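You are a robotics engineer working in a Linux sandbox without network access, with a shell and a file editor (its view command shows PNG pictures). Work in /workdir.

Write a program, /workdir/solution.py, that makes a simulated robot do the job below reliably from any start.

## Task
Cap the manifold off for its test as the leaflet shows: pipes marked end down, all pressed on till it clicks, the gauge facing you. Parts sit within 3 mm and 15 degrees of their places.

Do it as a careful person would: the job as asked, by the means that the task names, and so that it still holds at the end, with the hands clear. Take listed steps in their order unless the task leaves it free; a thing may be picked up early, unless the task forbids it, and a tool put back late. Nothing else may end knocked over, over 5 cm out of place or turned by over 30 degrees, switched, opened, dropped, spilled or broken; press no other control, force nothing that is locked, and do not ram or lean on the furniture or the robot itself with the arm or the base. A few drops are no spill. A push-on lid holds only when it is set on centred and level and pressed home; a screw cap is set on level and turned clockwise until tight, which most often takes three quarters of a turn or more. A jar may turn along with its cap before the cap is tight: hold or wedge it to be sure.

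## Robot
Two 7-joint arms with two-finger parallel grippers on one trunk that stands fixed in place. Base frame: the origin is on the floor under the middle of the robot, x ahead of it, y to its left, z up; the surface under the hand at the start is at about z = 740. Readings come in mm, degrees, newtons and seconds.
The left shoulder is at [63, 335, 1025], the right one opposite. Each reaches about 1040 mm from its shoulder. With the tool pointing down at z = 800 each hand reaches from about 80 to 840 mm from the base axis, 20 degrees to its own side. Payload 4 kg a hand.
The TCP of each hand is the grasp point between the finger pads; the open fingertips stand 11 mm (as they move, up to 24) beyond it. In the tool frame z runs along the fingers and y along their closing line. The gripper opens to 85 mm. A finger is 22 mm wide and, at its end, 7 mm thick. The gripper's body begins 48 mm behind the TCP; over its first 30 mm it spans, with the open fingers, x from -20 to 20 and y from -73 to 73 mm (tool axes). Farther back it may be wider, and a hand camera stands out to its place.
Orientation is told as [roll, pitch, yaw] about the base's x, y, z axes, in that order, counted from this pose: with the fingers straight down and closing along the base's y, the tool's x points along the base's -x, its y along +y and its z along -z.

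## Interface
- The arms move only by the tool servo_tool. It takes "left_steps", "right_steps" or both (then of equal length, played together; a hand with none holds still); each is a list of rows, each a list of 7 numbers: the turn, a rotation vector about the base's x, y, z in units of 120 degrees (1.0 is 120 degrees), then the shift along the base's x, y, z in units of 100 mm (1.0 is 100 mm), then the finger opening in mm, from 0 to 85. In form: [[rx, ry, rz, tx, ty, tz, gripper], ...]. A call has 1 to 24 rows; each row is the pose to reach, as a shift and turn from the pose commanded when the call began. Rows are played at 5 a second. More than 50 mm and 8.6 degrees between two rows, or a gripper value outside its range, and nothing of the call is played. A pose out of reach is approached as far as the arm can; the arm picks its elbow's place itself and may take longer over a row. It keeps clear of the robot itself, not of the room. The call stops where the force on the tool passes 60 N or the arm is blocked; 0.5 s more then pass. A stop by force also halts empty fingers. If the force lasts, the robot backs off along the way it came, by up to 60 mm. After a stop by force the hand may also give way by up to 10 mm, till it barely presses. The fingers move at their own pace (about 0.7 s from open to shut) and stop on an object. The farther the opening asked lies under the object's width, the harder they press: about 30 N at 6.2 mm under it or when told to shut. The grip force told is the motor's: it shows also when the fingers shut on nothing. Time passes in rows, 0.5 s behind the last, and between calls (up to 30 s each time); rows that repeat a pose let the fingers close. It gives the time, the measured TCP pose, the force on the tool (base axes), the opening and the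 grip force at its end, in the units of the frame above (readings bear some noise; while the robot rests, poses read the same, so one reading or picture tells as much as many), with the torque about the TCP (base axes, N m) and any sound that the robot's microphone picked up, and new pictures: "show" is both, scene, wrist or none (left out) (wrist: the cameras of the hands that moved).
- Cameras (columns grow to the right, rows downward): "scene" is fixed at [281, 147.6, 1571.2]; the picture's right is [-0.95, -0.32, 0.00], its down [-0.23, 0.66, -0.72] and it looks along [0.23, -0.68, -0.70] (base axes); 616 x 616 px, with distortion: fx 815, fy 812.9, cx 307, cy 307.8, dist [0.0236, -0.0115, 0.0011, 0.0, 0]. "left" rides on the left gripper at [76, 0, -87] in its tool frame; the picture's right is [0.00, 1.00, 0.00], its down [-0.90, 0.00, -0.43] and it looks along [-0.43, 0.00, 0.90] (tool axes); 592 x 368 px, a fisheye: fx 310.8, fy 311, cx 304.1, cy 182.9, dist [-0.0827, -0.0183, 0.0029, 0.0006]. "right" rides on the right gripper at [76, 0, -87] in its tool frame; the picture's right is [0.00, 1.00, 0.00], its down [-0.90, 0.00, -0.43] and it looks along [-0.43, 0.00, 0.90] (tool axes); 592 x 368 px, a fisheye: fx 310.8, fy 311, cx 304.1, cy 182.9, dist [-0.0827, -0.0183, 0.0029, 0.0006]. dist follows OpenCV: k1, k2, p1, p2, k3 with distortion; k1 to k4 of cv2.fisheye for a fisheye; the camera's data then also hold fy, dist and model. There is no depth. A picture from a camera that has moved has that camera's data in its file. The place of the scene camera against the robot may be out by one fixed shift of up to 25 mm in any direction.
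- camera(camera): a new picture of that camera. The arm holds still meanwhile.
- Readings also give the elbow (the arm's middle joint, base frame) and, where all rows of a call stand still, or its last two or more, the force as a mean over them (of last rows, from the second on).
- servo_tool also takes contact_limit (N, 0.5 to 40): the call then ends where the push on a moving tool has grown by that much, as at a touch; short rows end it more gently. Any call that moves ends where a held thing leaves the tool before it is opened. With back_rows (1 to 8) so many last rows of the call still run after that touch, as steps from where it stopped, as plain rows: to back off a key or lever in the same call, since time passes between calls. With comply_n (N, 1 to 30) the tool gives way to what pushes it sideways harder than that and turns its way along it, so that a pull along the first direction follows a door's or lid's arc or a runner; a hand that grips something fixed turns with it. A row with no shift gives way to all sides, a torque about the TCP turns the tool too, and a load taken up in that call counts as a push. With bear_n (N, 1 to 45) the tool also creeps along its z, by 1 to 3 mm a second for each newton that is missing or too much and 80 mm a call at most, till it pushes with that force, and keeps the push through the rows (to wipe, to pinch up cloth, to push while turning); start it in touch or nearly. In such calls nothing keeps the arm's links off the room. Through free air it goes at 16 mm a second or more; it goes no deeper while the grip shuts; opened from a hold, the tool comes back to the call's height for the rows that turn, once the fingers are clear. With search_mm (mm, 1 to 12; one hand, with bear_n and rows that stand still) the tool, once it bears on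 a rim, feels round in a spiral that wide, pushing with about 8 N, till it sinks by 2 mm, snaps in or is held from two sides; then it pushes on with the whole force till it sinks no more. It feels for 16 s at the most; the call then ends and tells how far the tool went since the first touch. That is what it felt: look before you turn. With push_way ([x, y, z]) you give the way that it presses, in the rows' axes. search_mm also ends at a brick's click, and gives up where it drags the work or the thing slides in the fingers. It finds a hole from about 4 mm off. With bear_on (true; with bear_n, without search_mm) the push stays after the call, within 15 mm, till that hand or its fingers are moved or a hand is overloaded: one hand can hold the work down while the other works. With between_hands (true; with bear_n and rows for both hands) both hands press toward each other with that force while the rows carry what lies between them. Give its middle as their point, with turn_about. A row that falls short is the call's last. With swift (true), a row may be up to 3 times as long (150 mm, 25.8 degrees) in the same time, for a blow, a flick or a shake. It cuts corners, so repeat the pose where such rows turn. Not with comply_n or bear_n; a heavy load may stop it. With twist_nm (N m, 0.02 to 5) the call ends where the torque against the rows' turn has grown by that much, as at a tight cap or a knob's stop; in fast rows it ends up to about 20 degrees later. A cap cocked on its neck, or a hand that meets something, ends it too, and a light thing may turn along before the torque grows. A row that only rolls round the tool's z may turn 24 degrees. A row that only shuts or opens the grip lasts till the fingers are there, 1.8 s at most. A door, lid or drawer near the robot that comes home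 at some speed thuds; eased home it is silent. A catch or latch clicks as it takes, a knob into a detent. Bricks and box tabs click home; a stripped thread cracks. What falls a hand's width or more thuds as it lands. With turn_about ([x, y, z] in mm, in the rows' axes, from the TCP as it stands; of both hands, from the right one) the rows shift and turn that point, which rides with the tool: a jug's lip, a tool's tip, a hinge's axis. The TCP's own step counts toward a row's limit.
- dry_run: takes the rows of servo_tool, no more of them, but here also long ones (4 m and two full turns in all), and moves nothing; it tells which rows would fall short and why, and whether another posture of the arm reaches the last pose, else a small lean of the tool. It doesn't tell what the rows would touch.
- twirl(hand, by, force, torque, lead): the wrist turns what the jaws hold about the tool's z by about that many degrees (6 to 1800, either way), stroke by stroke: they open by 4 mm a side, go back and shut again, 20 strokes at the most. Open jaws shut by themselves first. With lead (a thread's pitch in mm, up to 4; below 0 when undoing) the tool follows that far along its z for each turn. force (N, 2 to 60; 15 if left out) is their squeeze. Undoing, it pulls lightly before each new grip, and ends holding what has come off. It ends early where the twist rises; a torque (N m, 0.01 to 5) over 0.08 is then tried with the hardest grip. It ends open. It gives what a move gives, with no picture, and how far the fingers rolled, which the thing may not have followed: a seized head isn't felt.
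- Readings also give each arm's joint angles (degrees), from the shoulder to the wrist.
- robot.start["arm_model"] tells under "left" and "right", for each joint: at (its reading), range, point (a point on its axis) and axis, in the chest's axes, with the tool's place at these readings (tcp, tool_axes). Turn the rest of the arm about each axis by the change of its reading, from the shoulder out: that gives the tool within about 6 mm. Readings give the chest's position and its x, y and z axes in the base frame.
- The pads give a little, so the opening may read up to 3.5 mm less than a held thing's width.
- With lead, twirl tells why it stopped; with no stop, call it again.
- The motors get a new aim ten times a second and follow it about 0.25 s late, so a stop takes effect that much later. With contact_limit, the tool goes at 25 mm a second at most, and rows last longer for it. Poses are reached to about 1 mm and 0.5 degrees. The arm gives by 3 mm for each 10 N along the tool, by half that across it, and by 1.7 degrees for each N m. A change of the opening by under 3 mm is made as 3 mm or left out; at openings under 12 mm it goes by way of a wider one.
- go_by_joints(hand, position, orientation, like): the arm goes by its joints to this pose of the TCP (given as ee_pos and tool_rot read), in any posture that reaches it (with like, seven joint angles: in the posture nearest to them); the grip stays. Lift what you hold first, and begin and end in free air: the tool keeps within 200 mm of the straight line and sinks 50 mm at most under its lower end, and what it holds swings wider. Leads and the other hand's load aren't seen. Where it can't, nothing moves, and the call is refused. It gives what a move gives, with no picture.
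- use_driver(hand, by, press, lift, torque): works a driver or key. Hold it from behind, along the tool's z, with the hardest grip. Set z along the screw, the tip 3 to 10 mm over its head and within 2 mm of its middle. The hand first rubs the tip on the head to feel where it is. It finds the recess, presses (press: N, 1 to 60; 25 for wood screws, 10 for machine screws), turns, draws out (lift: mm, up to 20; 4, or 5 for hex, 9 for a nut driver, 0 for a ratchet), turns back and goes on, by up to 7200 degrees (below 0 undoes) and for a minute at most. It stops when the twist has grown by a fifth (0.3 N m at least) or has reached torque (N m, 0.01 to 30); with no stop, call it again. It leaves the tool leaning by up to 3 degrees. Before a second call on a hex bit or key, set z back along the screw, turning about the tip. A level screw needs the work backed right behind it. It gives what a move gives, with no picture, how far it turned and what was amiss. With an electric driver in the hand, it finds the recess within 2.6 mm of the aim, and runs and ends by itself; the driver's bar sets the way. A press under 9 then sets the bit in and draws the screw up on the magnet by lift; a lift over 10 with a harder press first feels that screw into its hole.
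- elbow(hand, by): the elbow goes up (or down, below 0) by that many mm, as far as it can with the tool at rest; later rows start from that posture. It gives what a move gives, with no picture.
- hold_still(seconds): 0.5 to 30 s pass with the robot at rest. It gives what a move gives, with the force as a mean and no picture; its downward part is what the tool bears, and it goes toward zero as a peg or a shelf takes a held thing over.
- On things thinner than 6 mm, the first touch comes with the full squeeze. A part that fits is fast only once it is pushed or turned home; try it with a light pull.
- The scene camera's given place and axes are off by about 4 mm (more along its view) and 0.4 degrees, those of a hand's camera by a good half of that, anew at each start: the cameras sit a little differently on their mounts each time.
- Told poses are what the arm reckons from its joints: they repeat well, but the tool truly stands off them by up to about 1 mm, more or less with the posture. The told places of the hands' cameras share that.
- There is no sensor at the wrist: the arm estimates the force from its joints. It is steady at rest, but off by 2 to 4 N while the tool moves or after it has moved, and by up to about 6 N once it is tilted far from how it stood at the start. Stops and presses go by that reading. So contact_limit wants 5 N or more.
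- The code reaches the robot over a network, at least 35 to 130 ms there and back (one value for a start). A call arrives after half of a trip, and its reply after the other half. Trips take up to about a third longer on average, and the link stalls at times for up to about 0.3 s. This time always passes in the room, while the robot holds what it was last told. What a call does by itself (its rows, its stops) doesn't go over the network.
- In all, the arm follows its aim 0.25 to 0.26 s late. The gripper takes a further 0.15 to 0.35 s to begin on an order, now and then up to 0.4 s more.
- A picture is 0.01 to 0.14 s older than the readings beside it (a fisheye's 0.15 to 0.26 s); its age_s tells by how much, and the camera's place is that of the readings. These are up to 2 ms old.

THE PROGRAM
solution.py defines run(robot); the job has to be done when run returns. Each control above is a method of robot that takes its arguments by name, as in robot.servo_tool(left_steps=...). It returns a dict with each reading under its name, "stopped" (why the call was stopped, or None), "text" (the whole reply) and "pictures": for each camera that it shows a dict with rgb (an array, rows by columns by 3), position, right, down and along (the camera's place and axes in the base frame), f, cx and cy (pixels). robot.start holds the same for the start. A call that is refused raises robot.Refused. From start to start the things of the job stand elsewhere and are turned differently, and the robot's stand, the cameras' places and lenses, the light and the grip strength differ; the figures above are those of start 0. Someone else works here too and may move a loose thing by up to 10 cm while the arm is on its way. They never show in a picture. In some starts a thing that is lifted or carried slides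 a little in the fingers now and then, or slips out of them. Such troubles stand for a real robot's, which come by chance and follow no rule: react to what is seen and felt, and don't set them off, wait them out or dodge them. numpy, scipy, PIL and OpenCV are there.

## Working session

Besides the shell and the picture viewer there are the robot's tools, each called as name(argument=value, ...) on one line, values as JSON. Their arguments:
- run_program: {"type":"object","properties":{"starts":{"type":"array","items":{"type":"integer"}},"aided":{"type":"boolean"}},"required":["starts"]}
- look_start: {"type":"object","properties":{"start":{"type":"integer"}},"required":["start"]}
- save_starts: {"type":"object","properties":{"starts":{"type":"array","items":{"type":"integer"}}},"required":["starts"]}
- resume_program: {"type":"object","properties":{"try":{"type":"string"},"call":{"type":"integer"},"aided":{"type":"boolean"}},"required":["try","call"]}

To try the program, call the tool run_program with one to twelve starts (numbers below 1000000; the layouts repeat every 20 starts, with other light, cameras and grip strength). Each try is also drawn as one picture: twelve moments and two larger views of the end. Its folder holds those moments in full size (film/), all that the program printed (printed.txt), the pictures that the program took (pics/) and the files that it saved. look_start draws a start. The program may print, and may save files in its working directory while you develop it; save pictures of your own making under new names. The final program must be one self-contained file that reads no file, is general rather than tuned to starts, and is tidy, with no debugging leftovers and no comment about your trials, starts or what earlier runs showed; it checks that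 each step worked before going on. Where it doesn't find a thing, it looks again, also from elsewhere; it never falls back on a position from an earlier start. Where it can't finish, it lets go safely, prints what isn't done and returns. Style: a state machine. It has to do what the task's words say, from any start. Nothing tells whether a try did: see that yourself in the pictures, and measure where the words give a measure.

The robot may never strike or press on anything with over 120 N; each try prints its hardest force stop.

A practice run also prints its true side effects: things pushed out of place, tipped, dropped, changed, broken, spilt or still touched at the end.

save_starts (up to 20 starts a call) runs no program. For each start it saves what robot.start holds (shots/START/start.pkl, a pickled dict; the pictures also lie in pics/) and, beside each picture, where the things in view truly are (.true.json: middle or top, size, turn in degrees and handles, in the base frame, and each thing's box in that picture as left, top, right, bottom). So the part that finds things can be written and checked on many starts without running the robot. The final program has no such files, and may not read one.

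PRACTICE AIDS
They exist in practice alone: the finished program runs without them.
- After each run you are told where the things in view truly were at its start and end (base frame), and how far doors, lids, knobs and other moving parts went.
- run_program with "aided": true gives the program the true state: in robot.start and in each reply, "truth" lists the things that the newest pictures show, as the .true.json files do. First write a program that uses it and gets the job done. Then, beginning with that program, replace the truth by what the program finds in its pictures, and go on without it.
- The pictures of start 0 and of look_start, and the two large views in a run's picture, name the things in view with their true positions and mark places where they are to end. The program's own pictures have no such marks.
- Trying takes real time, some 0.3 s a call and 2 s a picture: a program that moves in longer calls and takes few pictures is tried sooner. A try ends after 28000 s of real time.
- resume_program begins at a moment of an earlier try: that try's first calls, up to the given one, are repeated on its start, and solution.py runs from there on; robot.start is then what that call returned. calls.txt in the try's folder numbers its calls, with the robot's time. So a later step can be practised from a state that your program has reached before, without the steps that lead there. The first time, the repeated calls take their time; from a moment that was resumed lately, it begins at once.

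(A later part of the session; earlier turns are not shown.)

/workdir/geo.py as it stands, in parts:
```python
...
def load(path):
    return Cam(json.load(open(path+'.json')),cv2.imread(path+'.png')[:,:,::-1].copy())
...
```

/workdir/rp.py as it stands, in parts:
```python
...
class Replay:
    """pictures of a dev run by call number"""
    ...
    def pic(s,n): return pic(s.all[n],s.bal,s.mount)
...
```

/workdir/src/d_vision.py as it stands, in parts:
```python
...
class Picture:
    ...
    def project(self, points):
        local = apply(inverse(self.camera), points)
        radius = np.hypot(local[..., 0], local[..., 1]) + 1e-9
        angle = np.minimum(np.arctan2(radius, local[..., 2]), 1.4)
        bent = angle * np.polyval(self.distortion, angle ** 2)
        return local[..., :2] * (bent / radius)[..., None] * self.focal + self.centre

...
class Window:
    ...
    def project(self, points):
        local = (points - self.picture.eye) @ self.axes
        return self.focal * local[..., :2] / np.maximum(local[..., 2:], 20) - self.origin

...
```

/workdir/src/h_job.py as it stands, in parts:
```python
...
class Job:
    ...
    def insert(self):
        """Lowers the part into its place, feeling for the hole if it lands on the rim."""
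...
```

```bash
cd /workdir; python3 - <<'E'
import json
for s in range(20):
    seen={}
    for c in ('scene','right','left'):
        for t in json.load(open(f'shots/{s}/pics/000_{c}.true.json'))['things']:
            if not any(k in t['name'] for k in ('valve','pipe','stop end')): seen[t['name']]={k:v for k,v in t.items() if k not in('name','box')}
    print(s,{k:v for k,v in seen.items() if 'leaf' in k or 'instr' in k or 'card' in k} or list(seen))
E
grep -n -B6 -A6 "out of reach" runs/019_start107/log.txt | cut -c1-260 | head -60
```

```text
0 []
1 []
2 []
3 []
4 []
5 []
6 []
7 []
8 []
9 []
10 []
11 []
12 []
13 []
14 []
15 []
16 []
17 []
18 []
19 []
865-LOCATE liner
866-    704 dry right hand would fall short: row 9, 10 (row 9: joint 1, 3, 7 at its end (1 is at the shoulder); short by 11.0 mm and 4.0 degrees; another posture of t
867-    705 dry right hand would fall short: row 9, 10 (row 9: joint 3, 7 at its end (1 is at the shoulder); short by 11.0 mm and 4.0 degrees; another posture of the 
868-    707 12 show=wrist [558.2, -377.4, 842.1] [-0.3, 0.3, 89.5] F [-2.0, 1.0, 1.0] w 85.2 t 1425.1  
869-    709 17 show=wrist [601.2, -334.5, 842.0] [-0.3, 0.0, 179.6] F [-3.0, -0.0, -0.0] w 85.2 t 1429.5  
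870-    711 19  [537.2, -331.4, 842.3] [-0.6, 0.1, 40.9] F [-3.0, 0.0, 1.0] w 85.2 t 1434.5  
871:    712 10 show=wrist [518.7, -333.1, 843.0] [0.6, 0.0, 3.2] F [-3.0, 0.0, -2.0] w 85.2 t 1436.3  right hand out of reach, approached as far as the arm can: row 6 (row 6: joint 3, 7 at its end (1 is at the shoulder); short by 4.0 mm and 9.0 degrees)
872-BACK_OFF liner
873-    714 2  [519.0, -333.6, 868.0] [0.6, 0.0, 3.2] F [-2.0, 0.0, -1.0] w 85.2 t 1437.5  
874-LOCATE liner
875-    715 dry right hand would fall short: row 3, 4, 5 (row 3: joint 3, 7 at its end (1 is at the shoulder); short by 11.0 mm and 2.0 degrees; another posture of th
876-    716 dry right hand would fall short: row 2, 3 (row 2: joint 3, 7 at its end (1 is at the shoulder); short by 9.0 mm and 2.0 degrees; another posture of the ar
877-    718 16 show=wrist [558.4, -377.1, 842.7] [0.2, -0.1, 90.0] F [-3.0, 0.0, 0.0] w 85.2 t 1442.2  
878-    720 17 show=wrist [601.4, -335.0, 842.2] [0.3, -0.1, 180.0] F [-4.0, 1.0, 0.0] w 85.2 t 1446.6  
879-    722 19  [536.6, -331.5, 843.0] [0.3, -0.1, 41.1] F [-3.0, 1.0, 1.0] w 85.2 t 1451.5  
880:    723 10 show=wrist [518.8, -332.3, 842.5] [0.8, -0.4, 3.3] F [-2.0, 1.0, -1.0] w 85.2 t 1453.4  right hand out of reach, approached as far as the arm can: row 6 (row 6: joint 3, 7 at its end (1 is at the shoulder); short by 4.0 mm and 8.0 degrees)
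881-BACK_OFF liner
882-    725 2  [518.5, -332.9, 867.8] [0.8, -0.4, 3.4] F [-3.0, 1.0, -1.0] w 85.2 t 1454.6  
883-LOCATE liner
884-    726 dry right hand would fall short: row 3, 4, 5 (row 3: joint 3, 7 at its end (1 is at the shoulder); short by 11.0 mm and 2.0 degrees; another posture of th
885-    727 dry right hand would fall short: row 2, 3 (row 2: joint 3, 7 at its end (1 is at the shoulder); short by 9.0 mm and 2.0 degrees; another posture of the ar
886-    729 16 show=wrist [558.0, -377.5, 842.8] [0.0, 0.1, 89.6] F [-4.0, -0.0, 0.0] w 85.2 t 1459.2  
887-    731 17 show=wrist [601.0, -334.3, 842.7] [0.1, 0.3, -179.9] F [-3.0, -0.0, 2.0] w 85.2 t 1463.5  
888-    733 19  [536.7, -332.0, 842.6] [-0.2, 0.3, 40.9] F [-3.0, 2.0, 1.0] w 85.2 t 1468.7  
889:    734 10 show=wrist [519.1, -332.1, 843.0] [0.7, 0.1, 3.1] F [-3.0, 0.0, 0.0] w 85.2 t 1470.5  right hand out of reach, approached as far as the arm can: row 6 (row 6: joint 3, 7 at its end (1 is at the shoulder); short by 4.0 mm and 8.0 degrees)
890-BACK_OFF liner
891-    736 2  [518.8, -333.1, 868.0] [0.7, 0.1, 3.1] F [-2.0, 1.0, 0.0] w 85.2 t 1471.7  
892-LOCATE liner
893-    737 dry right hand would fall short: row 3, 4, 5 (row 3: joint 3, 7 at its end (1 is at the shoulder); short by 11.0 mm and 2.0 degrees; another posture of th
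894-    738 dry right hand would fall short: row 2, 3 (row 2: joint 3, 7 at its end (1 is at the shoulder); short by 9.0 mm and 2.0 degrees; another posture of the ar
895-    740 16 show=wrist [558.0, -377.2, 842.6] [0.3, 0.2, 90.1] F [-3.0, 1.0, -0.0] w 85.2 t 1476.3  
896-    742 17 show=wrist [601.2, -333.9, 842.7] [0.2, -0.1, 179.9] F [-3.0, -0.0, 0.0] w 85.2 t 1480.7  
897-    744 19  [536.5, -331.1, 843.2] [0.1, 0.0, 41.5] F [-2.0, 1.0, 1.0] w 85.2 t 1485.8  
898:    745 10 show=wrist [519.1, -331.5, 843.1] [0.9, 0.0, 3.3] F [-2.0, -0.0, 0.0] w 85.2 t 1487.6  right hand out of reach, approached as far as the arm can: row 6 (row 6: joint 1, 3, 7 at its end (1 is at the shoulder); short by 4.0 mm and 8.0 degrees)
899-BACK_OFF liner
900-    747 2  [518.8, -332.4, 867.9] [0.9, 0.0, 3.3] F [-3.0, -0.0, -1.0] w 85.2 t 1488.8  
901-LOCATE liner
902-    748 dry right hand would fall short: row 3, 4, 5 (row 3: joint 3, 7 at its end (1 is at the shoulder); short by 11.0 mm and 2.0 degrees; another posture of th
903-    749 dry right hand would fall short: row 2, 3 (row 2: joint 3, 7 at its end (1 is at the shoulder); short by 9.0 mm and 2.0 degrees; another posture of the ar
904-    751 16 show=wrist [557.8, -378.1, 843.1] [0.1, 0.1, 90.1] F [-5.0, 1.0, 1.0] w 85.2 t 1493.5  
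905-    753 17 show=wrist [600.6, -335.5, 842.8] [0.0, -0.1, 179.9] F [-3.0, 0.0, 0.0] w 85.2 t 1497.9  
906-    755 19  [535.9, -332.5, 843.0] [-0.3, 0.1, 41.0] F [-2.0, -0.0, 0.0] w 85.2 t 1503.0  
907:    756 10 show=wrist [518.4, -333.9, 843.1] [0.7, -0.1, 3.4] F [-2.0, 0.0, -0.0] w 85.2 t 1504.8  right hand out of reach, approached as far as the arm can: row 6 (row 6: joint 3, 7 at its end (1 is at the shoulder); short by 4.0 mm and 8.0 degrees)
908-BACK_OFF liner
909-    758 2  [518.5, -334.2, 868.6] [0.7, -0.1, 3.4] F [-3.0, -0.0, -1.0] w 85.2 t 1506.0  
910-LOCATE liner
911-    759 dry right hand would fall short: row 3, 4, 5 (row 3: joint 3, 7 at its end (1 is at the shoulder); short by 21.0 mm and 2.0 degrees; another posture of th
912-    760 dry right hand would fall short: row 2, 3 (row 2: joint 3, 7 at its end (1 is at the shoulder); short by 9.0 mm and 2.0 degrees; another posture of the ar
913-    762 16 show=wrist [558.6, -376.8, 843.1] [0.1, 0.2, 89.8] F [-4.0, 1.0, 0.0] w 85.2 t 1510.6  
914-    764 17 show=wrist [601.2, -333.9, 842.8] [0.0, -0.2, 179.7] F [-3.0, 0.0, 0.0] w 85.2 t 1515.0  
915-    766 19  [536.3, -331.2, 843.4] [0.0, 0.0, 40.9] F [-2.0, 0.0, -1.0] w 85.2 t 1519.9  
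916:    767 10 show=wrist [519.4, -331.6, 843.5] [0.8, -0.1, 3.3] F [-2.0, 1.0, 0.0] w 85.2 t 1521.8  right hand out of reach, approached as far as the arm can: row 6 (row 6: joint 3, 7 at its end (1 is at the shoulder); short by 4.0 mm and 8.0 degrees)
917-BACK_OFF liner
918-    769 2  [518.4, -332.4, 868.6] [0.8, -0.1, 3.3] F [-1.0, 1.0, -1.0] w 85.2 t 1523.0  
919-LOCATE liner
920-    770 dry right hand would fall short: row 3, 4, 5 (row 3: joint 3, 7 at its end (1 is at the shoulder); short by 11.0 mm and 2.0 degrees; another posture of th
921-    771 dry right hand would fall short: row 2, 3 (row 2: joint 3, 7 at its end (1 is at the shoulder); short by 9.0 mm and 2.0 degrees; another posture of the ar
922-    773 16 show=wrist [557.7, -378.9, 843.7] [0.2, 0.2, 89.7] F [-2.0, 2.0, 0.0] w 85.2 t 1527.5  
923-    775 17 show=wrist [600.9, -335.8, 842.6] [0.2, 0.0, -180.0] F [-4.0, -1.0, -0.0] w 85.2 t 1531.9  
924-    777 19  [536.1, -333.4, 843.2] [-0.1, 0.0, 41.2] F [-3.0, 2.0, -0.0] w 85.2 t 1536.8  
```

```bash
cd /workdir; cat > /tmp/j1.py <<'E'
import sys,pickle,re,glob,numpy as np
for run in sorted(glob.glob('/workdir/runs/019_*')+glob.glob('/workdir/runs/018_*')):
    A=[r for r in pickle.load(open(run+'/replies.pkl','rb')) if not isinstance(r,str)]
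    J=np.array([r.get('right_joint angles',[np.nan]*7) for r in A],float)
    print(run[-12:],'min',np.nanmin(J,0).round(),'max',np.nanmax(J,0).round())
    if '107' in run:
        for n in list(range(0,680,40))+list(range(676,716,2))+list(range(800,960,20)):
            while n<len(A) and np.isnan(J[n,0]): n+=1
            print('   ',n,J[n].round(),np.round(A[n]['right_ee_pos']),np.round(A[n]['right_tool_rot']),np.round(A[n]['right_elbow']))
    if '018_start20' in run:
        for n in range(0,318,25):
            while np.isnan(J[n,0]): n+=1
            print('   ',n,J[n].round(),np.round(A[n]['right_ee_pos']),np.round(A[n]['right_tool_rot']),np.round(A[n]['right_elbow']))
print([ (j['at'],j['range']) for j in A[0]['arm_model']['right']['joints']] if 'joints' in A[0]['arm_model']['right'] else A[0]['arm_model']['right'].keys())
E
python3 /tmp/j1.py
```

```text
/018_start20 min [ -42.   23.  -28.   17.  -38.   34. -170.] max [ 30.  70.  44. 116.  18. 100.  13.]
    0 [ -17.   26.   26.   80.  -11.   76. -137.] [ 466. -591. 1015.] [ 0. -0.  0.] [ 237. -389. 1402.]
    25 [   7.   23.   16.  102.   -8.   56. -168.] [ 481. -363.  923.] [-0.  0.  0.] [ 226. -315. 1411.]
    50 [ -27.   46.   29.   93.  -27.   48. -122.] [ 424. -686.  795.] [ 0.  0. -8.] [ 328. -474. 1316.]
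    75 [  -6.   46.   31.   77.  -25.   63. -140.] [ 582. -542.  859.] [-0.  0. -0.] [ 365. -367. 1312.]
    100 [  22.   49.   33.   83.  -29.   57. -163.] [ 610. -285.  812.] [-0.  0.  0.] [ 359. -213. 1297.]
    125 [ -12.   53.   34.   54.  -27.   79. -140.] [ 633. -597.  907.] [-0. -0.  0.] [ 389. -405. 1276.]
    150 [  26.   44.   34.   94.  -30.   51. -160.] [ 558. -285.  812.] [ 0.  0. -0.] [ 330. -207. 1323.]
    175 [ -18.   57.   36.   46.  -30.   83. -137.] [ 633. -653.  906.] [-0. -1.  0.] [ 397. -444. 1250.]
    200 [  22.   42.   33.  107.  -34.   41. -149.] [ 506. -333.  785.] [-0.  0. -0.] [ 329. -230. 1333.]
    225 [   2.   47.   38.   63.  -28.   78. -148.] [ 632. -487.  931.] [-0.  0. -0.] [ 371. -326. 1308.]
    250 [  -1.   47.   32.  100.  -35.   44. -129.] [ 509. -507.  768.] [ 0.  0. -0.] [ 371. -343. 1308.]
    275 [  -4.   50.   39.   58.  -29.   81. -143.] [ 634. -542.  928.] [0. 0. 0.] [ 384. -361. 1292.]
    300 [ -32.   70.   36.   20.  -34.   93. -136.] [ 626. -758.  871.] [ 0. -0. -0.] [ 393. -546. 1165.]
/018_start21 min [ -62.   20.  -32.   16.  -39.   30. -171.] max [ 31.  72.  44. 123.  24. 100.  39.]
/018_start24 min [ -42.   20.  -13.   14.  -45.   32. -170.] max [ 31.  79.  46. 118.   9.  99.  24.]
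/018_start25 min [ -84.    5.  -50.   17.  -40.   33. -174.] max [ 31.  71.  44. 116.  44. 105.  30.]
/018_start27 min [ -76.   -2.  -33.   15.  -62.   20. -176.] max [ 96.  74. 108. 144.  29. 109.  85.]
/018_start29 min [ -43.    9.  -28.   18.  -38.   34. -170.] max [ 29.  71.  44. 112.  19. 100.  13.]
/018_start30 min [ -36.   11.  -16.   17.  -43.   32. -170.] max [ 29.  70.  44. 119.  10.  99.  22.]
/018_start32 min [ -54.   24.  -39.   18.  -38.   33. -171.] max [ 29.  70.  46. 115.  34. 100.  97.]
/018_start33 min [ -48.   21.  -37.   18.  -38.   34. -172.] max [ 28.  70.  44. 115.  29. 102.  10.]
/018_start35 min [ -39.   12.  -22.   18.  -38.   34. -171.] max [ 28.  70.  44. 114.  14. 100.  16.]
019_start102 min [ -88.    0.  -50.   18.  -65.   25. -174.] max [111.  77. 102. 131.  44. 102. 143.]
019_start106 min [-107.    8.  -59.   18.  -46.   24. -176.] max [ 27.  83.  46. 129.  73. 106. 118.]
019_start107 min [-116.  -84.  -47.   17.  -65.   12. -176.] max [175.  76. 175. 133.  65. 101. 138.]
    0 [  27.   12.   57.   90.  -10.   83. -150.] [ 417. -447. 1088.] [ 0. -0.  0.] [ 143. -296. 1436.]
    41 [-33.  46.  13.  79. -11.  57. -42.] [ 492. -690.  835.] [-0.  0. 90.] [ 311. -499. 1317.]
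    81 [-30.  46.  16.  79. -14.  57. -41.] [ 497. -680.  836.] [ 0. -0. 90.] [ 319. -486. 1317.]
    120 [ -19.   38.   34.  102.  -27.   48. -114.] [ 405. -634.  836.] [-0.  0.  0.] [ 305. -420. 1355.]
    161 [-34.  36.  24. 103. -19.  46. -23.] [ 353. -677.  836.] [ 0.  0. 90.] [ 260. -473. 1366.]
    200 [  -7.   51.   48.   95.  -45.   55. -129.] [ 471. -617.  791.] [  0.   0. -21.] [ 387. -377. 1285.]
    241 [ -1.  39.  36. 104. -30.  48. -90.] [ 473. -517.  828.] [ 0. -0. 38.] [ 325. -341. 1351.]
    280 [ -6.  35.  42. 112. -33.  45. -75.] [ 397. -557.  833.] [ 0. -0. 39.] [ 302. -361. 1368.]
    321 [ -14.   44.   49.   98.  -40.   56. -102.] [ 410. -658.  833.] [ 0. -0.  0.] [ 348. -408. 1322.]
    361 [ -6.  50.  42.  76. -34.  66. -90.] [ 570. -589.  852.] [ 0. -0. 39.] [ 383. -372. 1292.]
    400 [-91.  66. -33.  95. -24.  59. 136.] [ 391. -590.  799.] [  -1.   60. -131.] [  45. -712. 1201.]
    441 [  -8.   54.   46.   53.  -36.   84. -137.] [ 632. -599.  924.] [-0. -0. -1.] [ 399. -388. 1268.]
    480 [  -2.   42.   48.  101.  -38.   54. -114.] [ 455. -574.  836.] [0. 0. 0.] [ 346. -347. 1333.]
    520 [ -10.   53.   43.   49.  -33.   87. -139.] [ 632. -598.  944.] [ 0.  0. -0.] [ 393. -396. 1274.]
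    560 [-12.  33.  -5.  83.   3.  64.   6.] [ 567. -405.  934.] [  0.   0. 180.] [ 282. -381. 1379.]
    600 [  92.  -14.  128.  119.   15.   53. -152.] [ 299. -544.  934.] [-0.  0.  0.] [  79. -429. 1434.]
    641 [ 144.  -30.  114.  110.   32.   61. -133.] [ 433. -248.  934.] [-0.  0. 90.] [ 234. -440. 1392.]
    676 [ 153.  -43.  157.   66.   16.   74. -173.] [ 623. -465.  937.] [0. 0. 2.] [ 323. -445. 1333.]
    678 [ 152.  -47.  159.   66.   17.   70. -173.] [ 632. -489.  898.] [-0. -0. -0.] [ 338. -457. 1315.]
    681 [ 158.  -54.  161.   58.   17.   70. -175.] [ 676. -466.  855.] [-0.  0. -0.] [ 381. -444. 1272.]
    683 [ 152.  -42.  161.   84.   16.   57. -175.] [ 580. -466.  855.] [-0.  0. -0.] [ 318. -447. 1336.]
    685 [139. -54. 135.  71.  38.  69. -95.] [ 624. -509.  855.] [-0.  0. 90.] [ 328. -539. 1273.]
    687 [142. -64. 118.  62.  54.  80. -15.] [ 667. -466.  855.] [ -0.   0. 180.] [ 366. -550. 1212.]
    689 [ 158.  -62.  142.   35.   33.   89. -140.] [ 724. -460.  915.] [-0. -0. 39.] [ 408. -455. 1227.]
    690 [ 162.  -66.  146.   21.   31.   96. -174.] [ 740. -458.  930.] [-0.  0. -0.] [ 429. -430. 1202.]
    692 [ 158.  -61.  158.   47.   20.   75. -176.] [ 711. -470.  842.] [-0.  0. -0.] [ 408. -448. 1231.]
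    694 [156. -62. 137.  23.  38. 100. -82.] [ 714. -503.  975.] [-0.  0. 90.] [ 405. -465. 1225.]
    697 [ 163.  -66.  147.   20.   31.   97. -174.] [ 740. -457.  930.] [-0.  0. -0.] [ 430. -427. 1200.]
    699 [ 159.  -61.  158.   46.   20.   75. -176.] [ 712. -470.  844.] [-0.  0. -0.] [ 408. -447. 1231.]
    701 [156. -62. 136.  23.  38. 100. -82.] [ 714. -502.  975.] [-0.  0. 90.] [ 406. -463. 1224.]
    707 [ 147.  -45.  138.   94.   35.   55. -112.] [ 558. -377.  842.] [-0.  0. 90.] [ 315. -474. 1327.]
    707 [ 147.  -45.  138.   94.   35.   55. -112.] [ 558. -377.  842.] [-0.  0. 90.] [ 315. -474. 1327.]
    707 [ 147.  -45.  138.   94.   35.   55. -112.] [ 558. -377.  842.] [-0.  0. 90.] [ 315. -474. 1327.]
    709 [147. -57. 119.  84.  52.  70. -36.] [ 601. -334.  842.] [ -0.   0. 180.] [ 362. -511. 1256.]
    711 [ 159.  -39.  152.   98.   24.   49. -157.] [ 537. -331.  842.] [-1.  0. 41.] [ 309. -407. 1355.]
    712 [ 173.  -34.  175.  101.    3.   45. -176.] [ 519. -333.  843.] [1. 0. 3.] [ 296. -341. 1374.]
    714 [ 172.  -32.  174.   99.    3.   49. -176.] [ 519. -334.  868.] [1. 0. 3.] [ 281. -342. 1383.]
    800 [ 159.  -45.  148.   87.   27.   56. -157.] [ 589. -332.  842.] [ 0. -0. 41.] [ 341. -422. 1325.]
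    820 [151. -62. 118.  71.  54.  76. -31.] [ 653. -334.  842.] [  0.  -0. 180.] [ 393. -494. 1224.]
    840 [ 150.  -51.  136.   81.   38.   63. -110.] [ 610. -378.  842.] [ 0.  0. 90.] [ 349. -480. 1292.]
    860 [ 143.  -42.  164.   83.   12.   58. -161.] [ 544. -564.  862.] [0. 0. 0.] [ 292. -485. 1340.]
    880 [ 139.  -41.  156.  102.   23.   42. -175.] [ 490. -510.  805.] [-0.  0.  0.] [ 277. -497. 1345.]
    900 [ 139.  -44.  148.   74.   24.   68. -173.] [ 582. -541.  905.] [-0.  0. -0.] [ 291. -508. 1329.]
    920 [ 112.  -52.  136.  102.   30.   41. -107.] [ 464. -562.  774.] [  0. -14.  60.] [ 197. -630. 1286.]
    940 [  66.  -83.  114.  123.   44.   12. -122.] [ 443. -578.  808.] [ -0. -60.  21.] [ -95. -717. 1084.]
019_start109 min [ -99.  -66.  -46.   17.  -68.   27. -176.] max [117.  74. 144. 145.  32. 101. 143.]
019_start112 min [-115.   11.  -69.   18.  -54.   26. -170.] max [ 36.  90.  67. 126.  54. 101. 138.]
019_start116 min [-103.   24.  -55.   17.  -83.   32. -170.] max [ 41.  84.  71. 115.  42. 102. 139.]
dict_keys(['at', 'range', 'point', 'axis', 'slides', 'tcp', 'tool_axes'])
```

```bash
cd /workdir; cat > /tmp/lf.py <<'E'
import sys,pickle,re,glob,numpy as np
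for run in sorted(glob.glob('/workdir/runs/019_*')+glob.glob('/workdir/runs/015_*')+glob.glob('/workdir/runs/016_start[1358]')):
    A=[r for r in pickle.load(open(run+'/replies.pkl','rb')) if not isinstance(r,str)]
    seen={}
    for r in A:
        for t in r.get('truth') or []:
            if not any(k in t['name'] for k in ('valve','pipe','stop end')): seen.setdefault(t['name'],{k:v for k,v in t.items() if k not in('name','box','handles')})
    print(run[-12:],{k:v for k,v in seen.items() if 'leaf' in k}, len(seen))
print(seen)
E
python3 /tmp/lf.py; grep -o "[a-z ]*leaflet[^;]*" -r runs/*/printed.txt | head
```

```text
s/015_start0 {} 0
/015_start10 {} 0
/015_start12 {} 0
/015_start13 {} 0
/015_start16 {} 0
s/015_start2 {} 0
s/015_start4 {} 0
s/015_start5 {} 1
s/015_start7 {} 0
s/015_start9 {} 0
s/016_start1 {} 0
s/016_start3 {} 0
s/016_start5 {} 1
s/016_start8 {} 0
019_start102 {} 1
019_start106 {} 0
019_start107 {} 0
019_start109 {} 0
019_start112 {} 0
019_start116 {} 0
{}
```

```bash
cd /workdir; cat > /tmp/lf2.py <<'E'
import sys; sys.path.insert(0,'/workdir')
from rp import *
import os
t=[]
for run in ['018_start20','018_start21','018_start24','018_start27','018_start29','018_start32']:
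    R=Replay(run); ns=[n for n,s,p in R.shots if s=='CALIBRATE']
    p=R.pic(ns[5]); 
    # top view at bench level
    xs,ys=np.meshgrid(np.arange(900,560,-1.5),np.arange(-240,-860,-1.5),indexing='ij')
    uv=p.project(np.stack([xs,ys,0*xs+740],-1)).astype(np.float32)
    a=cv2.remap(np.clip(p.rgb,0,255).astype(np.uint8),uv,None,cv2.INTER_LINEAR)[...,::-1].copy()
    for x in (695,720,745,770): cv2.line(a,(0,int((900-x)/1.5)),(12,int((900-x)/1.5)),(0,0,255)); cv2.line(a,(200,int((900-x)/1.5)),(212,int((900-x)/1.5)),(0,0,255))
    t.append(np.vstack([a,cv2.resize(np.clip(p.rgb,0,255).astype(np.uint8)[...,::-1],(a.shape[1],257))]))
cv2.imwrite('/workdir/v/lf.png',np.vstack([np.hstack(t[:3]),np.hstack(t[3:])]))
E
python3 /tmp/lf2.py
```

```text
(no output)
```

View /workdir/v/lf.png

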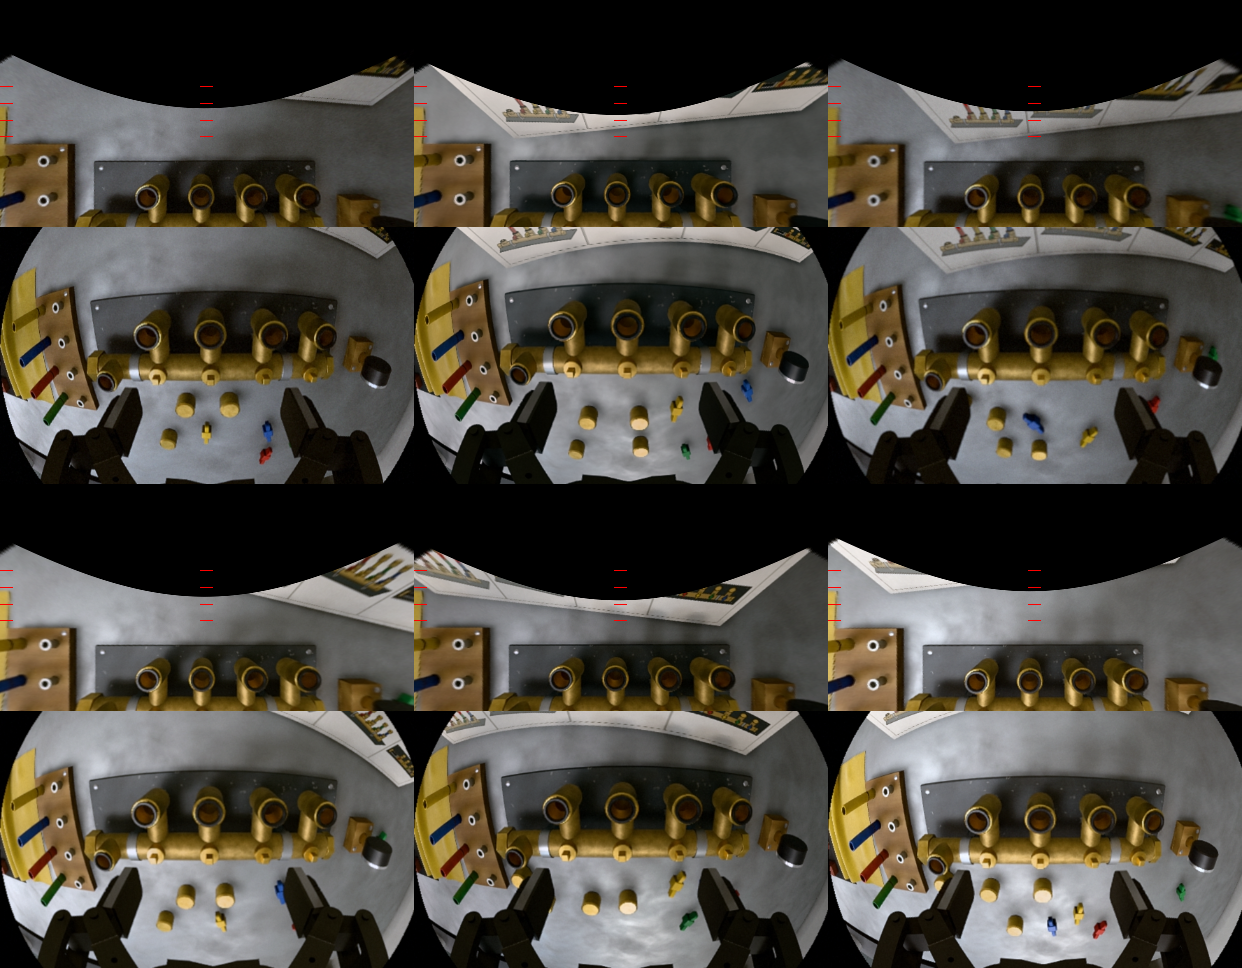

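```bash
cd /workdir; ls; ls src; wc -l src/*; cat build.sh; cat src/h_job.py
```

```text
brief.py
build.sh
colstat.py
dev.py
devhook.py
drophook.py
drops.py
ed.py
ev.py
exp1.py
geo.py
harness.py
mont.py
mounts.pkl
par.sh
pics
reg.py
rp.py
runs
seg.sh
shots
sim.py
solution.py
sounds.py
src
start0
states.py
t1.py
t10.py
t11.py
t12.py
t13.py
t14.py
t15.py
t2.py
t3.py
t4.py
t5.py
t6.py
t7.py
t8.py
t9.py
v
vt.py
a_geometry.py
b_solids.py
c_models.py
d_vision.py
e_world.py
f_arm.py
g_plan.py
h_job.py
   84 src/a_geometry.py
   46 src/b_solids.py
  153 src/c_models.py
  367 src/d_vision.py
  204 src/e_world.py
  157 src/f_arm.py
  173 src/g_plan.py
  396 src/h_job.py
 1580 total
#!/bin/bash
cd /workdir; cat src/[a-y]_*.py > solution.py
[ "$1" = dev ] && cat devhook.py $2 >> solution.py
python3 -c "import ast;ast.parse(open('solution.py').read())"; wc -l solution.py
# ------------------------------------------------------------------------------------ job

@dataclass
class Step:
    """A part that is to go on, and where that is in the manifold's frame."""
    name: str
    place: tuple
    tries: int = 0


def leaflet_steps():
    """The leaflet's order. Each row is filled from its far end, so that nothing is carried past a pipe."""
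    far_first = list(zip(OUTLET_COLOURS, SPINDLES, OUTLETS))[::-1]
    steps = [Step(f"{colour} handle", spindle) for colour, spindle, _ in far_first]
    steps += [Step(f"{colour} pipe", outlet) for colour, _, outlet in far_first]
    steps += [Step(name, outlet) for name in ("liner", "stop end") for _, _, outlet in far_first]
    return steps + [Step("gauge", PORT)]


# In the manifold's frame: the tool's poses for calibrating, and the points for surveying and searching.
CALIBRATION_VIEWS = [((60, 0, 150), (0, -22, 0)), ((82, -66, 150), (0, 0, 0)), ((82, 64, 150), (0, 0, 0)),
                     ((37, 0, 160), (0, 0, 0)), ((37, 0, 160), (0, 0, 90)), ((37, 0, 160), (0, 0, 180)),
                     ((-3, 0, 150), (0, -22, 180)), ((37, 0, 130), (0, 20, 180))]
SURVEY_POINTS = [(0, -200, 0), (-140, -180, 0), (-140, 0, 0), (-140, 180, 0), (-50, 260, 0), (30, 230, 0)]
SEARCH_POINTS = list(product((-300, -150, 0, 130), range(-420, 561, 140), [0]))
HEAVY = ("stop end", "gauge")  # these can sink far in the fingers
MOST_TRIES, MOST_MISHAPS, MOST_STATES = 14, 30, 400


class Job:
    """The state machine. Each state is a method that returns the next one; None ends the job."""

    def __init__(self, robot):
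        self.robot, self.arm, self.world = robot, Arm(robot), World()
        self.balance = colour_balance(robot.start["pictures"]["right"]["rgb"])
        self.mount = np.eye(4)
        self.steps = leaflet_steps()
        self.part = None  # the one being fitted
        self.last_known = None  # its position
        self.strayed = set()  # the parts that may lie any way up
        self.sightings = None  # the search for it, while one is under way
        self.misses = []  # the tool's poses in which the fingers did not get it
        self.views = []  # the close pictures of the part
        self.held = None  # the grasp, while the part is in the fingers
        self.clicks_due = 0
        self.surveyed = False
        self.mishaps = 0

    def run(self):
        state = self.find_manifold
        for passed in count():
            if state not in (self.give_up, self.finish) and (passed > MOST_STATES or self.mishaps > MOST_MISHAPS):
                state = self.give_up
            try:
                state = state()
            except (Slipped, Blocked, self.robot.Refused) as trouble:
                self.mishaps += 1
                print(f"{state.__name__}: {trouble.__doc__ or 'Refused.'} {trouble}")
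                state = {self.give_up: self.finish, self.finish: None}.get(state, self.back_off)
            if state is None:
                return

    # Helpers

    @property
    def fitting(self):
        return FITTINGS[self.part.kind]

    @property
    def home(self):
        """The frame of the part once it is on."""
        return self.world.manifold.frame @ shift(*self.steps[0].place[:2], self.fitting.home)

    def picture(self):
        arm = self.arm
        return Picture(arm.reply["pictures"]["right"], arm.tool, arm.opening, self.balance, self.mount)

    def outline(self):
        """Points on the hand and on what it holds, in the tool's frame."""
        if self.held:
            load = apply(self.held.in_hand, self.part.corners)
            return np.vstack([hand_points(round(self.held.width))[::3], load, load + 8 * Z])
        return np.vstack([hand_points(round(opening))[::3] for opening in (self.arm.opening, self.arm.grip)])

    def way_to(self, goal):
        self.arm.make_room(goal)
        return route(self.world, self.arm.aim, goal, self.outline())

    def travel(self, goal, **options):
        self.arm.follow(self.way_to(goal), LADEN if self.held else BRISK, **options)

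    def pictures_from(self, tools):
        """A picture from each pose that there is a way to, or from as near it as is safe and in reach."""
        for tool in tools:
            rise, = self.world.headroom([apply(drawn_in(tool), self.outline())])
            legs = self.way_to(drawn_in(shift(z=max(rise, 0)) @ tool))
            if self.arm.can_follow(legs):
                self.arm.follow(legs, **PICTURE)
                yield self.picture()

    def look_about(self):
        """The poses in which the part seems to lie: where it was last, from there outward, from other sides."""
        world, part = self.world, self.part
        yield placed(self.home, self.last_known)
        points = sorted(apply(world.manifold.frame, SEARCH_POINTS), key=lambda point: length(point - self.last_known))
        for number, yaw, least in ((6, 0, GOOD), (3, 180, 0.4), (len(points), 0, 0.4), (16, 90, POOR)):
            for picture in self.pictures_from(viewpoint(point, 280, 12, yaw) for point in points[:number]):
                for _ in range(3):
                    frame = world.seek(picture, part, True, least)
                    if frame is None:
                        break
                    yield frame

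    def first_reachable(self, grasps):
        """The first of these grasps that is unlike those that failed and that the arm can get to."""
        fresh = (grasp for grasp in grasps if not any(is_near(grasp.tool, miss, 8, 25) for miss in self.misses))
        for grasp in islice(fresh, 40):
            if self.arm.can_follow([*self.way_to(grasp.backed(42)), [grasp.tool]]):
                return grasp
        return None

    def close_on(self, grasp):
        """Takes the part from just before this grasp, and tells whether it is in the fingers."""
        arm = self.arm
        arm.settle(grasp.backed(self.standoff(grasp)))
        if not arm.touch(grasp.tool):
            arm.set_grip(0)
            if abs(arm.opening - grasp.width) < 3.5:
                x, _, z = apply(inverse(arm.tool), grasp.frame[:3, 3])
                in_hand = placed(grasp.in_hand, (x, grasp.in_hand[1, 3], z))
                self.held = Grasp(arm.tool, arm.tool @ in_hand, grasp.width, grasp.opening)
                self.part.frame, self.misses = None, []
                return True
            arm.set_grip(grasp.opening)
        arm.move(grasp.backed(42), CAREFUL)
        self.misses.append(grasp.tool)
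        self.strayed.add(self.part)
        return False

    def standoff(self, grasp):
        """How far back from a grasp the fingertips are just clear of the part."""
        return fingertip(grasp.opening) - apply(grasp.in_hand, self.part.corners)[:, 2].min() + 6

    def let_go(self):
        """Opens the fingers and draws them off the part."""
        held, self.held = self.held, None
        self.part.frame = self.arm.tool @ held.in_hand
        self.last_known = self.part.position
        self.arm.set_grip(held.width + 12)
        self.arm.move(self.arm.aim @ shift(z=-self.standoff(held) - 8), CAREFUL)

    def liner_is_in(self):
        """A liner adds so little to its pipe's height that its flange has to be seen: it has no colour."""
        picture = self.picture()
        ring = [(-6 * np.cos(angle), 6 * np.sin(angle), self.part.high[2]) for angle in np.linspace(-1.5, 1.5, 13)]
        columns, rows = picture.project(apply(self.home, ring)).round().astype(int).T
        colours = picture.rgb[rows, columns]
        return np.median(colours.min(1) / (colours.max(1) + 1)) > 0.65

    def is_in_place(self):
        """Whether the part stands in or on its place, the right way round."""
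        home = shift(z=self.fitting.depth / 2) @ self.home
        near = any(is_near(frame, home, self.fitting.depth / 2 + 2, 12) for frame in twins(self.part))
        return near and apart(self.part.frame, home) < 3.5

    # States

    def find_manifold(self):
        manifold = self.world.manifold
        manifold.frame = self.world.seek(self.picture(), manifold) if self.arm.reply["pictures"] else None
        for x, y in product((480, 600, 360), (-500, -700, -300)):
            if manifold.frame is not None:
                return self.calibrate
            self.arm.move(tool_pose((x, y, BENCH + 290)), **PICTURE)
            manifold.frame = self.world.seek(self.picture(), manifold)
        return self.give_up if manifold.frame is None else self.calibrate

    def calibrate(self):
        """Measures the manifold and the camera's mount together."""
        manifold = self.world.manifold
        self.mount = np.eye(4)
        pictures = list(self.pictures_from(manifold.frame @ tool_pose(*view) for view in CALIBRATION_VIEWS))
        found = calibrate(pictures, manifold.frame)
        if found is None:
            self.world.decoys.append((str(manifold), manifold.position))
            raise Blocked("the manifold's sockets were not made out")
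        self.mount, manifold.frame = found
        self.world.bench = manifold.position[2]
        return self.survey

    def survey(self):
        world = self.world
        points = apply(world.manifold.frame, SURVEY_POINTS)
        pictures = list(self.pictures_from(viewpoint(point, 270) for point in points))
        world.find(pictures, [world.rack])
        world.find(pictures, world.parts)
        self.surveyed = True
        return self.choose

    def choose(self):
        if not self.steps:
            return self.finish
        step, world = self.steps[0], self.world
        step.tries += 1
        self.sightings = None
        if step.tries > MOST_TRIES:
            return self.give_up
        if self.part is None:
            def distance(part):
                return np.inf if part.frame is None else length(part.position - world.manifold.position)

            self.part = min((part for part in world.loose() if str(part) == step.name), key=distance)
            self.last_known = (world.manifold if self.part.frame is None else self.part).position
            self.clicks_due = self.arm.clicks + self.fitting.clicks
        return self.search if self.part.frame is None else self.locate

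    def search(self):
        """Goes on with the search for a part that is not where it was."""
        self.strayed.add(self.part)
        self.arm.grip = 85
        self.sightings = self.sightings or self.look_about()
        self.part.frame = next(self.sightings, None)
        if self.part.frame is not None:
            return self.locate
        self.world.decoys, self.misses = [], []
        self.steps[0].tries += MOST_TRIES // 2
        return self.choose

    def locate(self):
        """Takes a close look at the part, from several sides if it may have fallen."""
        world, part, any_way = self.world, self.part, self.part in self.strayed
        expected = part.position
        self.arm.grip = 85 if any_way else self.fitting.width + 16
        sides = [viewpoint(expected, 170, 35, yaw) for yaw in (0, 90, 180, -50)] if any_way else []
        self.views = list(islice(self.pictures_from([viewpoint(expected, 170), *filter(within_reach, sides)]), 4))
        frame = world.examine(self.views, part, any_way) if self.views else None
        if any_way and (frame is None or sum(apart(miss, frame) < 45 for miss in self.misses) > 3):
            world.decoys.append((str(part), expected))
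            return self.search
        if frame is None:
            part.frame = world.seek(self.views[0], part, any_way=True) if self.views else None
            self.strayed.add(part)
            return self.choose
        part.frame, self.last_known = frame, frame[:3, 3]
        if length((part.position - expected)[:2]) > 45:
            return self.choose
        if any_way and part.kind == "pipe" and marked_end(self.views, frame) > 0:
            frame = frame @ turn(X, 180)
        world.forget_moved(self.views[0])
        world.find(self.views[:1], world.loose())
        part.frame = frame
        return self.press if self.is_in_place() else self.grasp

    def grasp(self):
        """Takes an upright part as it has to be held for fitting, after a last look."""
        world, part, arm = self.world, self.part, self.arm
        grasp = self.first_reachable(fitting_grasps(world, part))
        if grasp is None:
            return self.right
        arm.grip = grasp.opening
        self.travel(grasp.backed(self.standoff(grasp) + 6), **PICTURE)
        picture = self.picture()
        frame, _ = world.fit([self.views[0], picture], part, grasp.frame, ON_BENCH[:2 if part.kind in ROUND else 3])
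        found = world.agreement([picture], part, frame)
        if found.seen > 0.5 and found.match < POOR or length((frame - grasp.frame)[:3, 3]) > 3:
            return self.choose
        if part.kind == "pipe" and marked_end([picture], frame) > 0:
            part.frame = frame @ turn(X, 180)
            return self.right
        grasp = Grasp(frame @ inverse(grasp.in_hand), frame, grasp.width, grasp.opening)
        return self.carry if self.close_on(grasp) else self.choose

    def right(self):
        """Takes a part that has fallen over or is hemmed in, to set it down in the open."""
        grasp = self.first_reachable(righting_grasps(self.world, self.part))
        self.strayed.add(self.part)
        if grasp is None:
            self.steps[0].tries += 3
            return self.choose
        self.arm.grip = grasp.opening
        self.travel(grasp.backed(max(self.standoff(grasp), 42)))
        if not self.close_on(grasp):
            return self.choose
        self.arm.move(self.held.backed(12), CAREFUL)
        return self.put_down

    def put_down(self):
        """Sets the part down in the open: upright if it can be, else on its side, else as it is held."""
        world, part, arm = self.world, self.part, self.arm
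        spots = free_spots(world, part)
        ways = (placements(world, part, self.held, *rest, spots) for rest in [*rests_by_merit(part), (self.held.frame, 25)])
        place = self.first_reachable(place for places in ways for place in islice(places, 10))
        place = place or self.held
        self.travel(shift(z=12) @ place.tool, rest=2)
        arm.touch(shift(z=-1.5) @ place.tool, 6)
        self.let_go()
        self.strayed.add(part)
        return self.choose

    def carry(self):
        """Brings the part over its place, and looks how a heavy one sits in the fingers."""
        arm, part, held = self.arm, self.part, self.held
        above, ending = (20, PICTURE) if part.kind in HEAVY else (12, dict(rest=2))
        self.travel(shift(z=self.fitting.depth + above) @ self.home @ inverse(held.in_hand), **ending)
        if abs(arm.opening - held.width) > 3.5:
            raise Slipped()
        if part.kind in HEAVY:
            frame = arm.tool @ held.in_hand
            window = Window(self.picture(), part, frame, self.world.others(), margin=16)
            frame, _ = refine([window], frame, [(*arm.tool[:3, 2], 0, 0, 0)], step=4)
            if agreement([window], frame).quality > POOR:
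                self.held = Grasp(arm.tool, frame, held.width, held.opening)
        return self.insert

    def insert(self):
        """Lowers the part into its place, feeling for the hole if it lands on the rim."""
        arm, fitting = self.arm, self.fitting
        home = self.home @ inverse(self.held.in_hand)

        def sunk():
            return fitting.depth - (arm.tool - home)[2, 3]

        for spiral in (4, 7):
            arm.settle(placed(home, (*home[:2, 3], arm.tool[2, 3])))
            arm.touch(shift(z=fitting.short) @ home, 9)
            if sunk() < 5:
                arm.bear(9, 5, search_mm=spiral)
            if 5 <= sunk() < fitting.depth + 4 and apart(arm.tool, home) < 8:
                self.let_go()
                return self.press
            arm.move(shift(z=sunk() + 8) @ arm.aim, CAREFUL)
        return self.put_down

    def press(self):
        """Presses the part home with the closed fingertips, till it clicks and stands at its height."""
        arm, part, depth = self.arm, self.part, self.fitting.depth
        home = self.home @ shift(z=part.high[2] + fingertip(0)) @ DOWN
        arm.set_grip(0)
        if apart(arm.tool, home) > 10 or part in self.strayed:
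            self.travel(shift(z=depth + 15) @ home)
        for force in (36, 41, 45):
            arm.settle(placed(home, (*home[:2, 3], arm.aim[2, 3])))
            entered = arm.touch(shift(z=-9) @ home) and -4 < (arm.tool - home)[2, 3] < depth - 3
            if entered:
                arm.bear(force, 7)
            top = arm.tool[2, 3]
            arm.move(shift(z=50) @ arm.aim, CAREFUL, **(PICTURE if part.kind == "liner" else {}))
            if not entered or part.kind == "liner" and not self.liner_is_in():
                break
            if abs(top - home[2, 3]) < 2.8 and (arm.clicks >= self.clicks_due or force == 45):
                return self.tick_off
        self.strayed.add(part)
        return self.choose

    def tick_off(self):
        if self.arm.clicks < self.clicks_due:
            print(f"The {self.part} stands at its height, but no click was heard.")
        self.part.frame = self.home
        self.world.seated.append(self.part)
        self.steps.pop(0)
        self.part = None
        return self.choose

    def back_off(self):
        """After a slip or a stop: draws the hand away. A part lost over its place may have dropped into it."""
        arm = self.arm
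        if self.part:
            self.strayed.add(self.part)
        lost = self.held and abs(arm.opening - self.held.width) > 3.5
        if lost:
            self.held, self.last_known = None, np.append(arm.tool[:2, 3], self.world.bench + 30)
        for goal in (drawn_in(arm.aim @ shift(z=-25)), drawn_in(shift(z=25) @ arm.aim)):
            if arm.can_follow([[goal]]):
                arm.move(goal, CAREFUL)
                break
        if not self.surveyed:
            return self.find_manifold
        if lost and apart(arm.tool, self.home) < 30:
            return self.press
        return self.put_down if self.held else self.choose

    def give_up(self):
        print("Not done:", ", ".join(step.name for step in self.steps))
        if self.held:
            self.put_down()
        return self.finish if self.surveyed else None

    def finish(self):
        self.arm.grip = 85
        self.travel(drawn_in(shift(z=self.world.bench + 300 - self.arm.aim[2, 3]) @ self.arm.aim))
        if not self.steps:
            print("The manifold is capped off.")


def run(robot):
    Job(robot).run()
```

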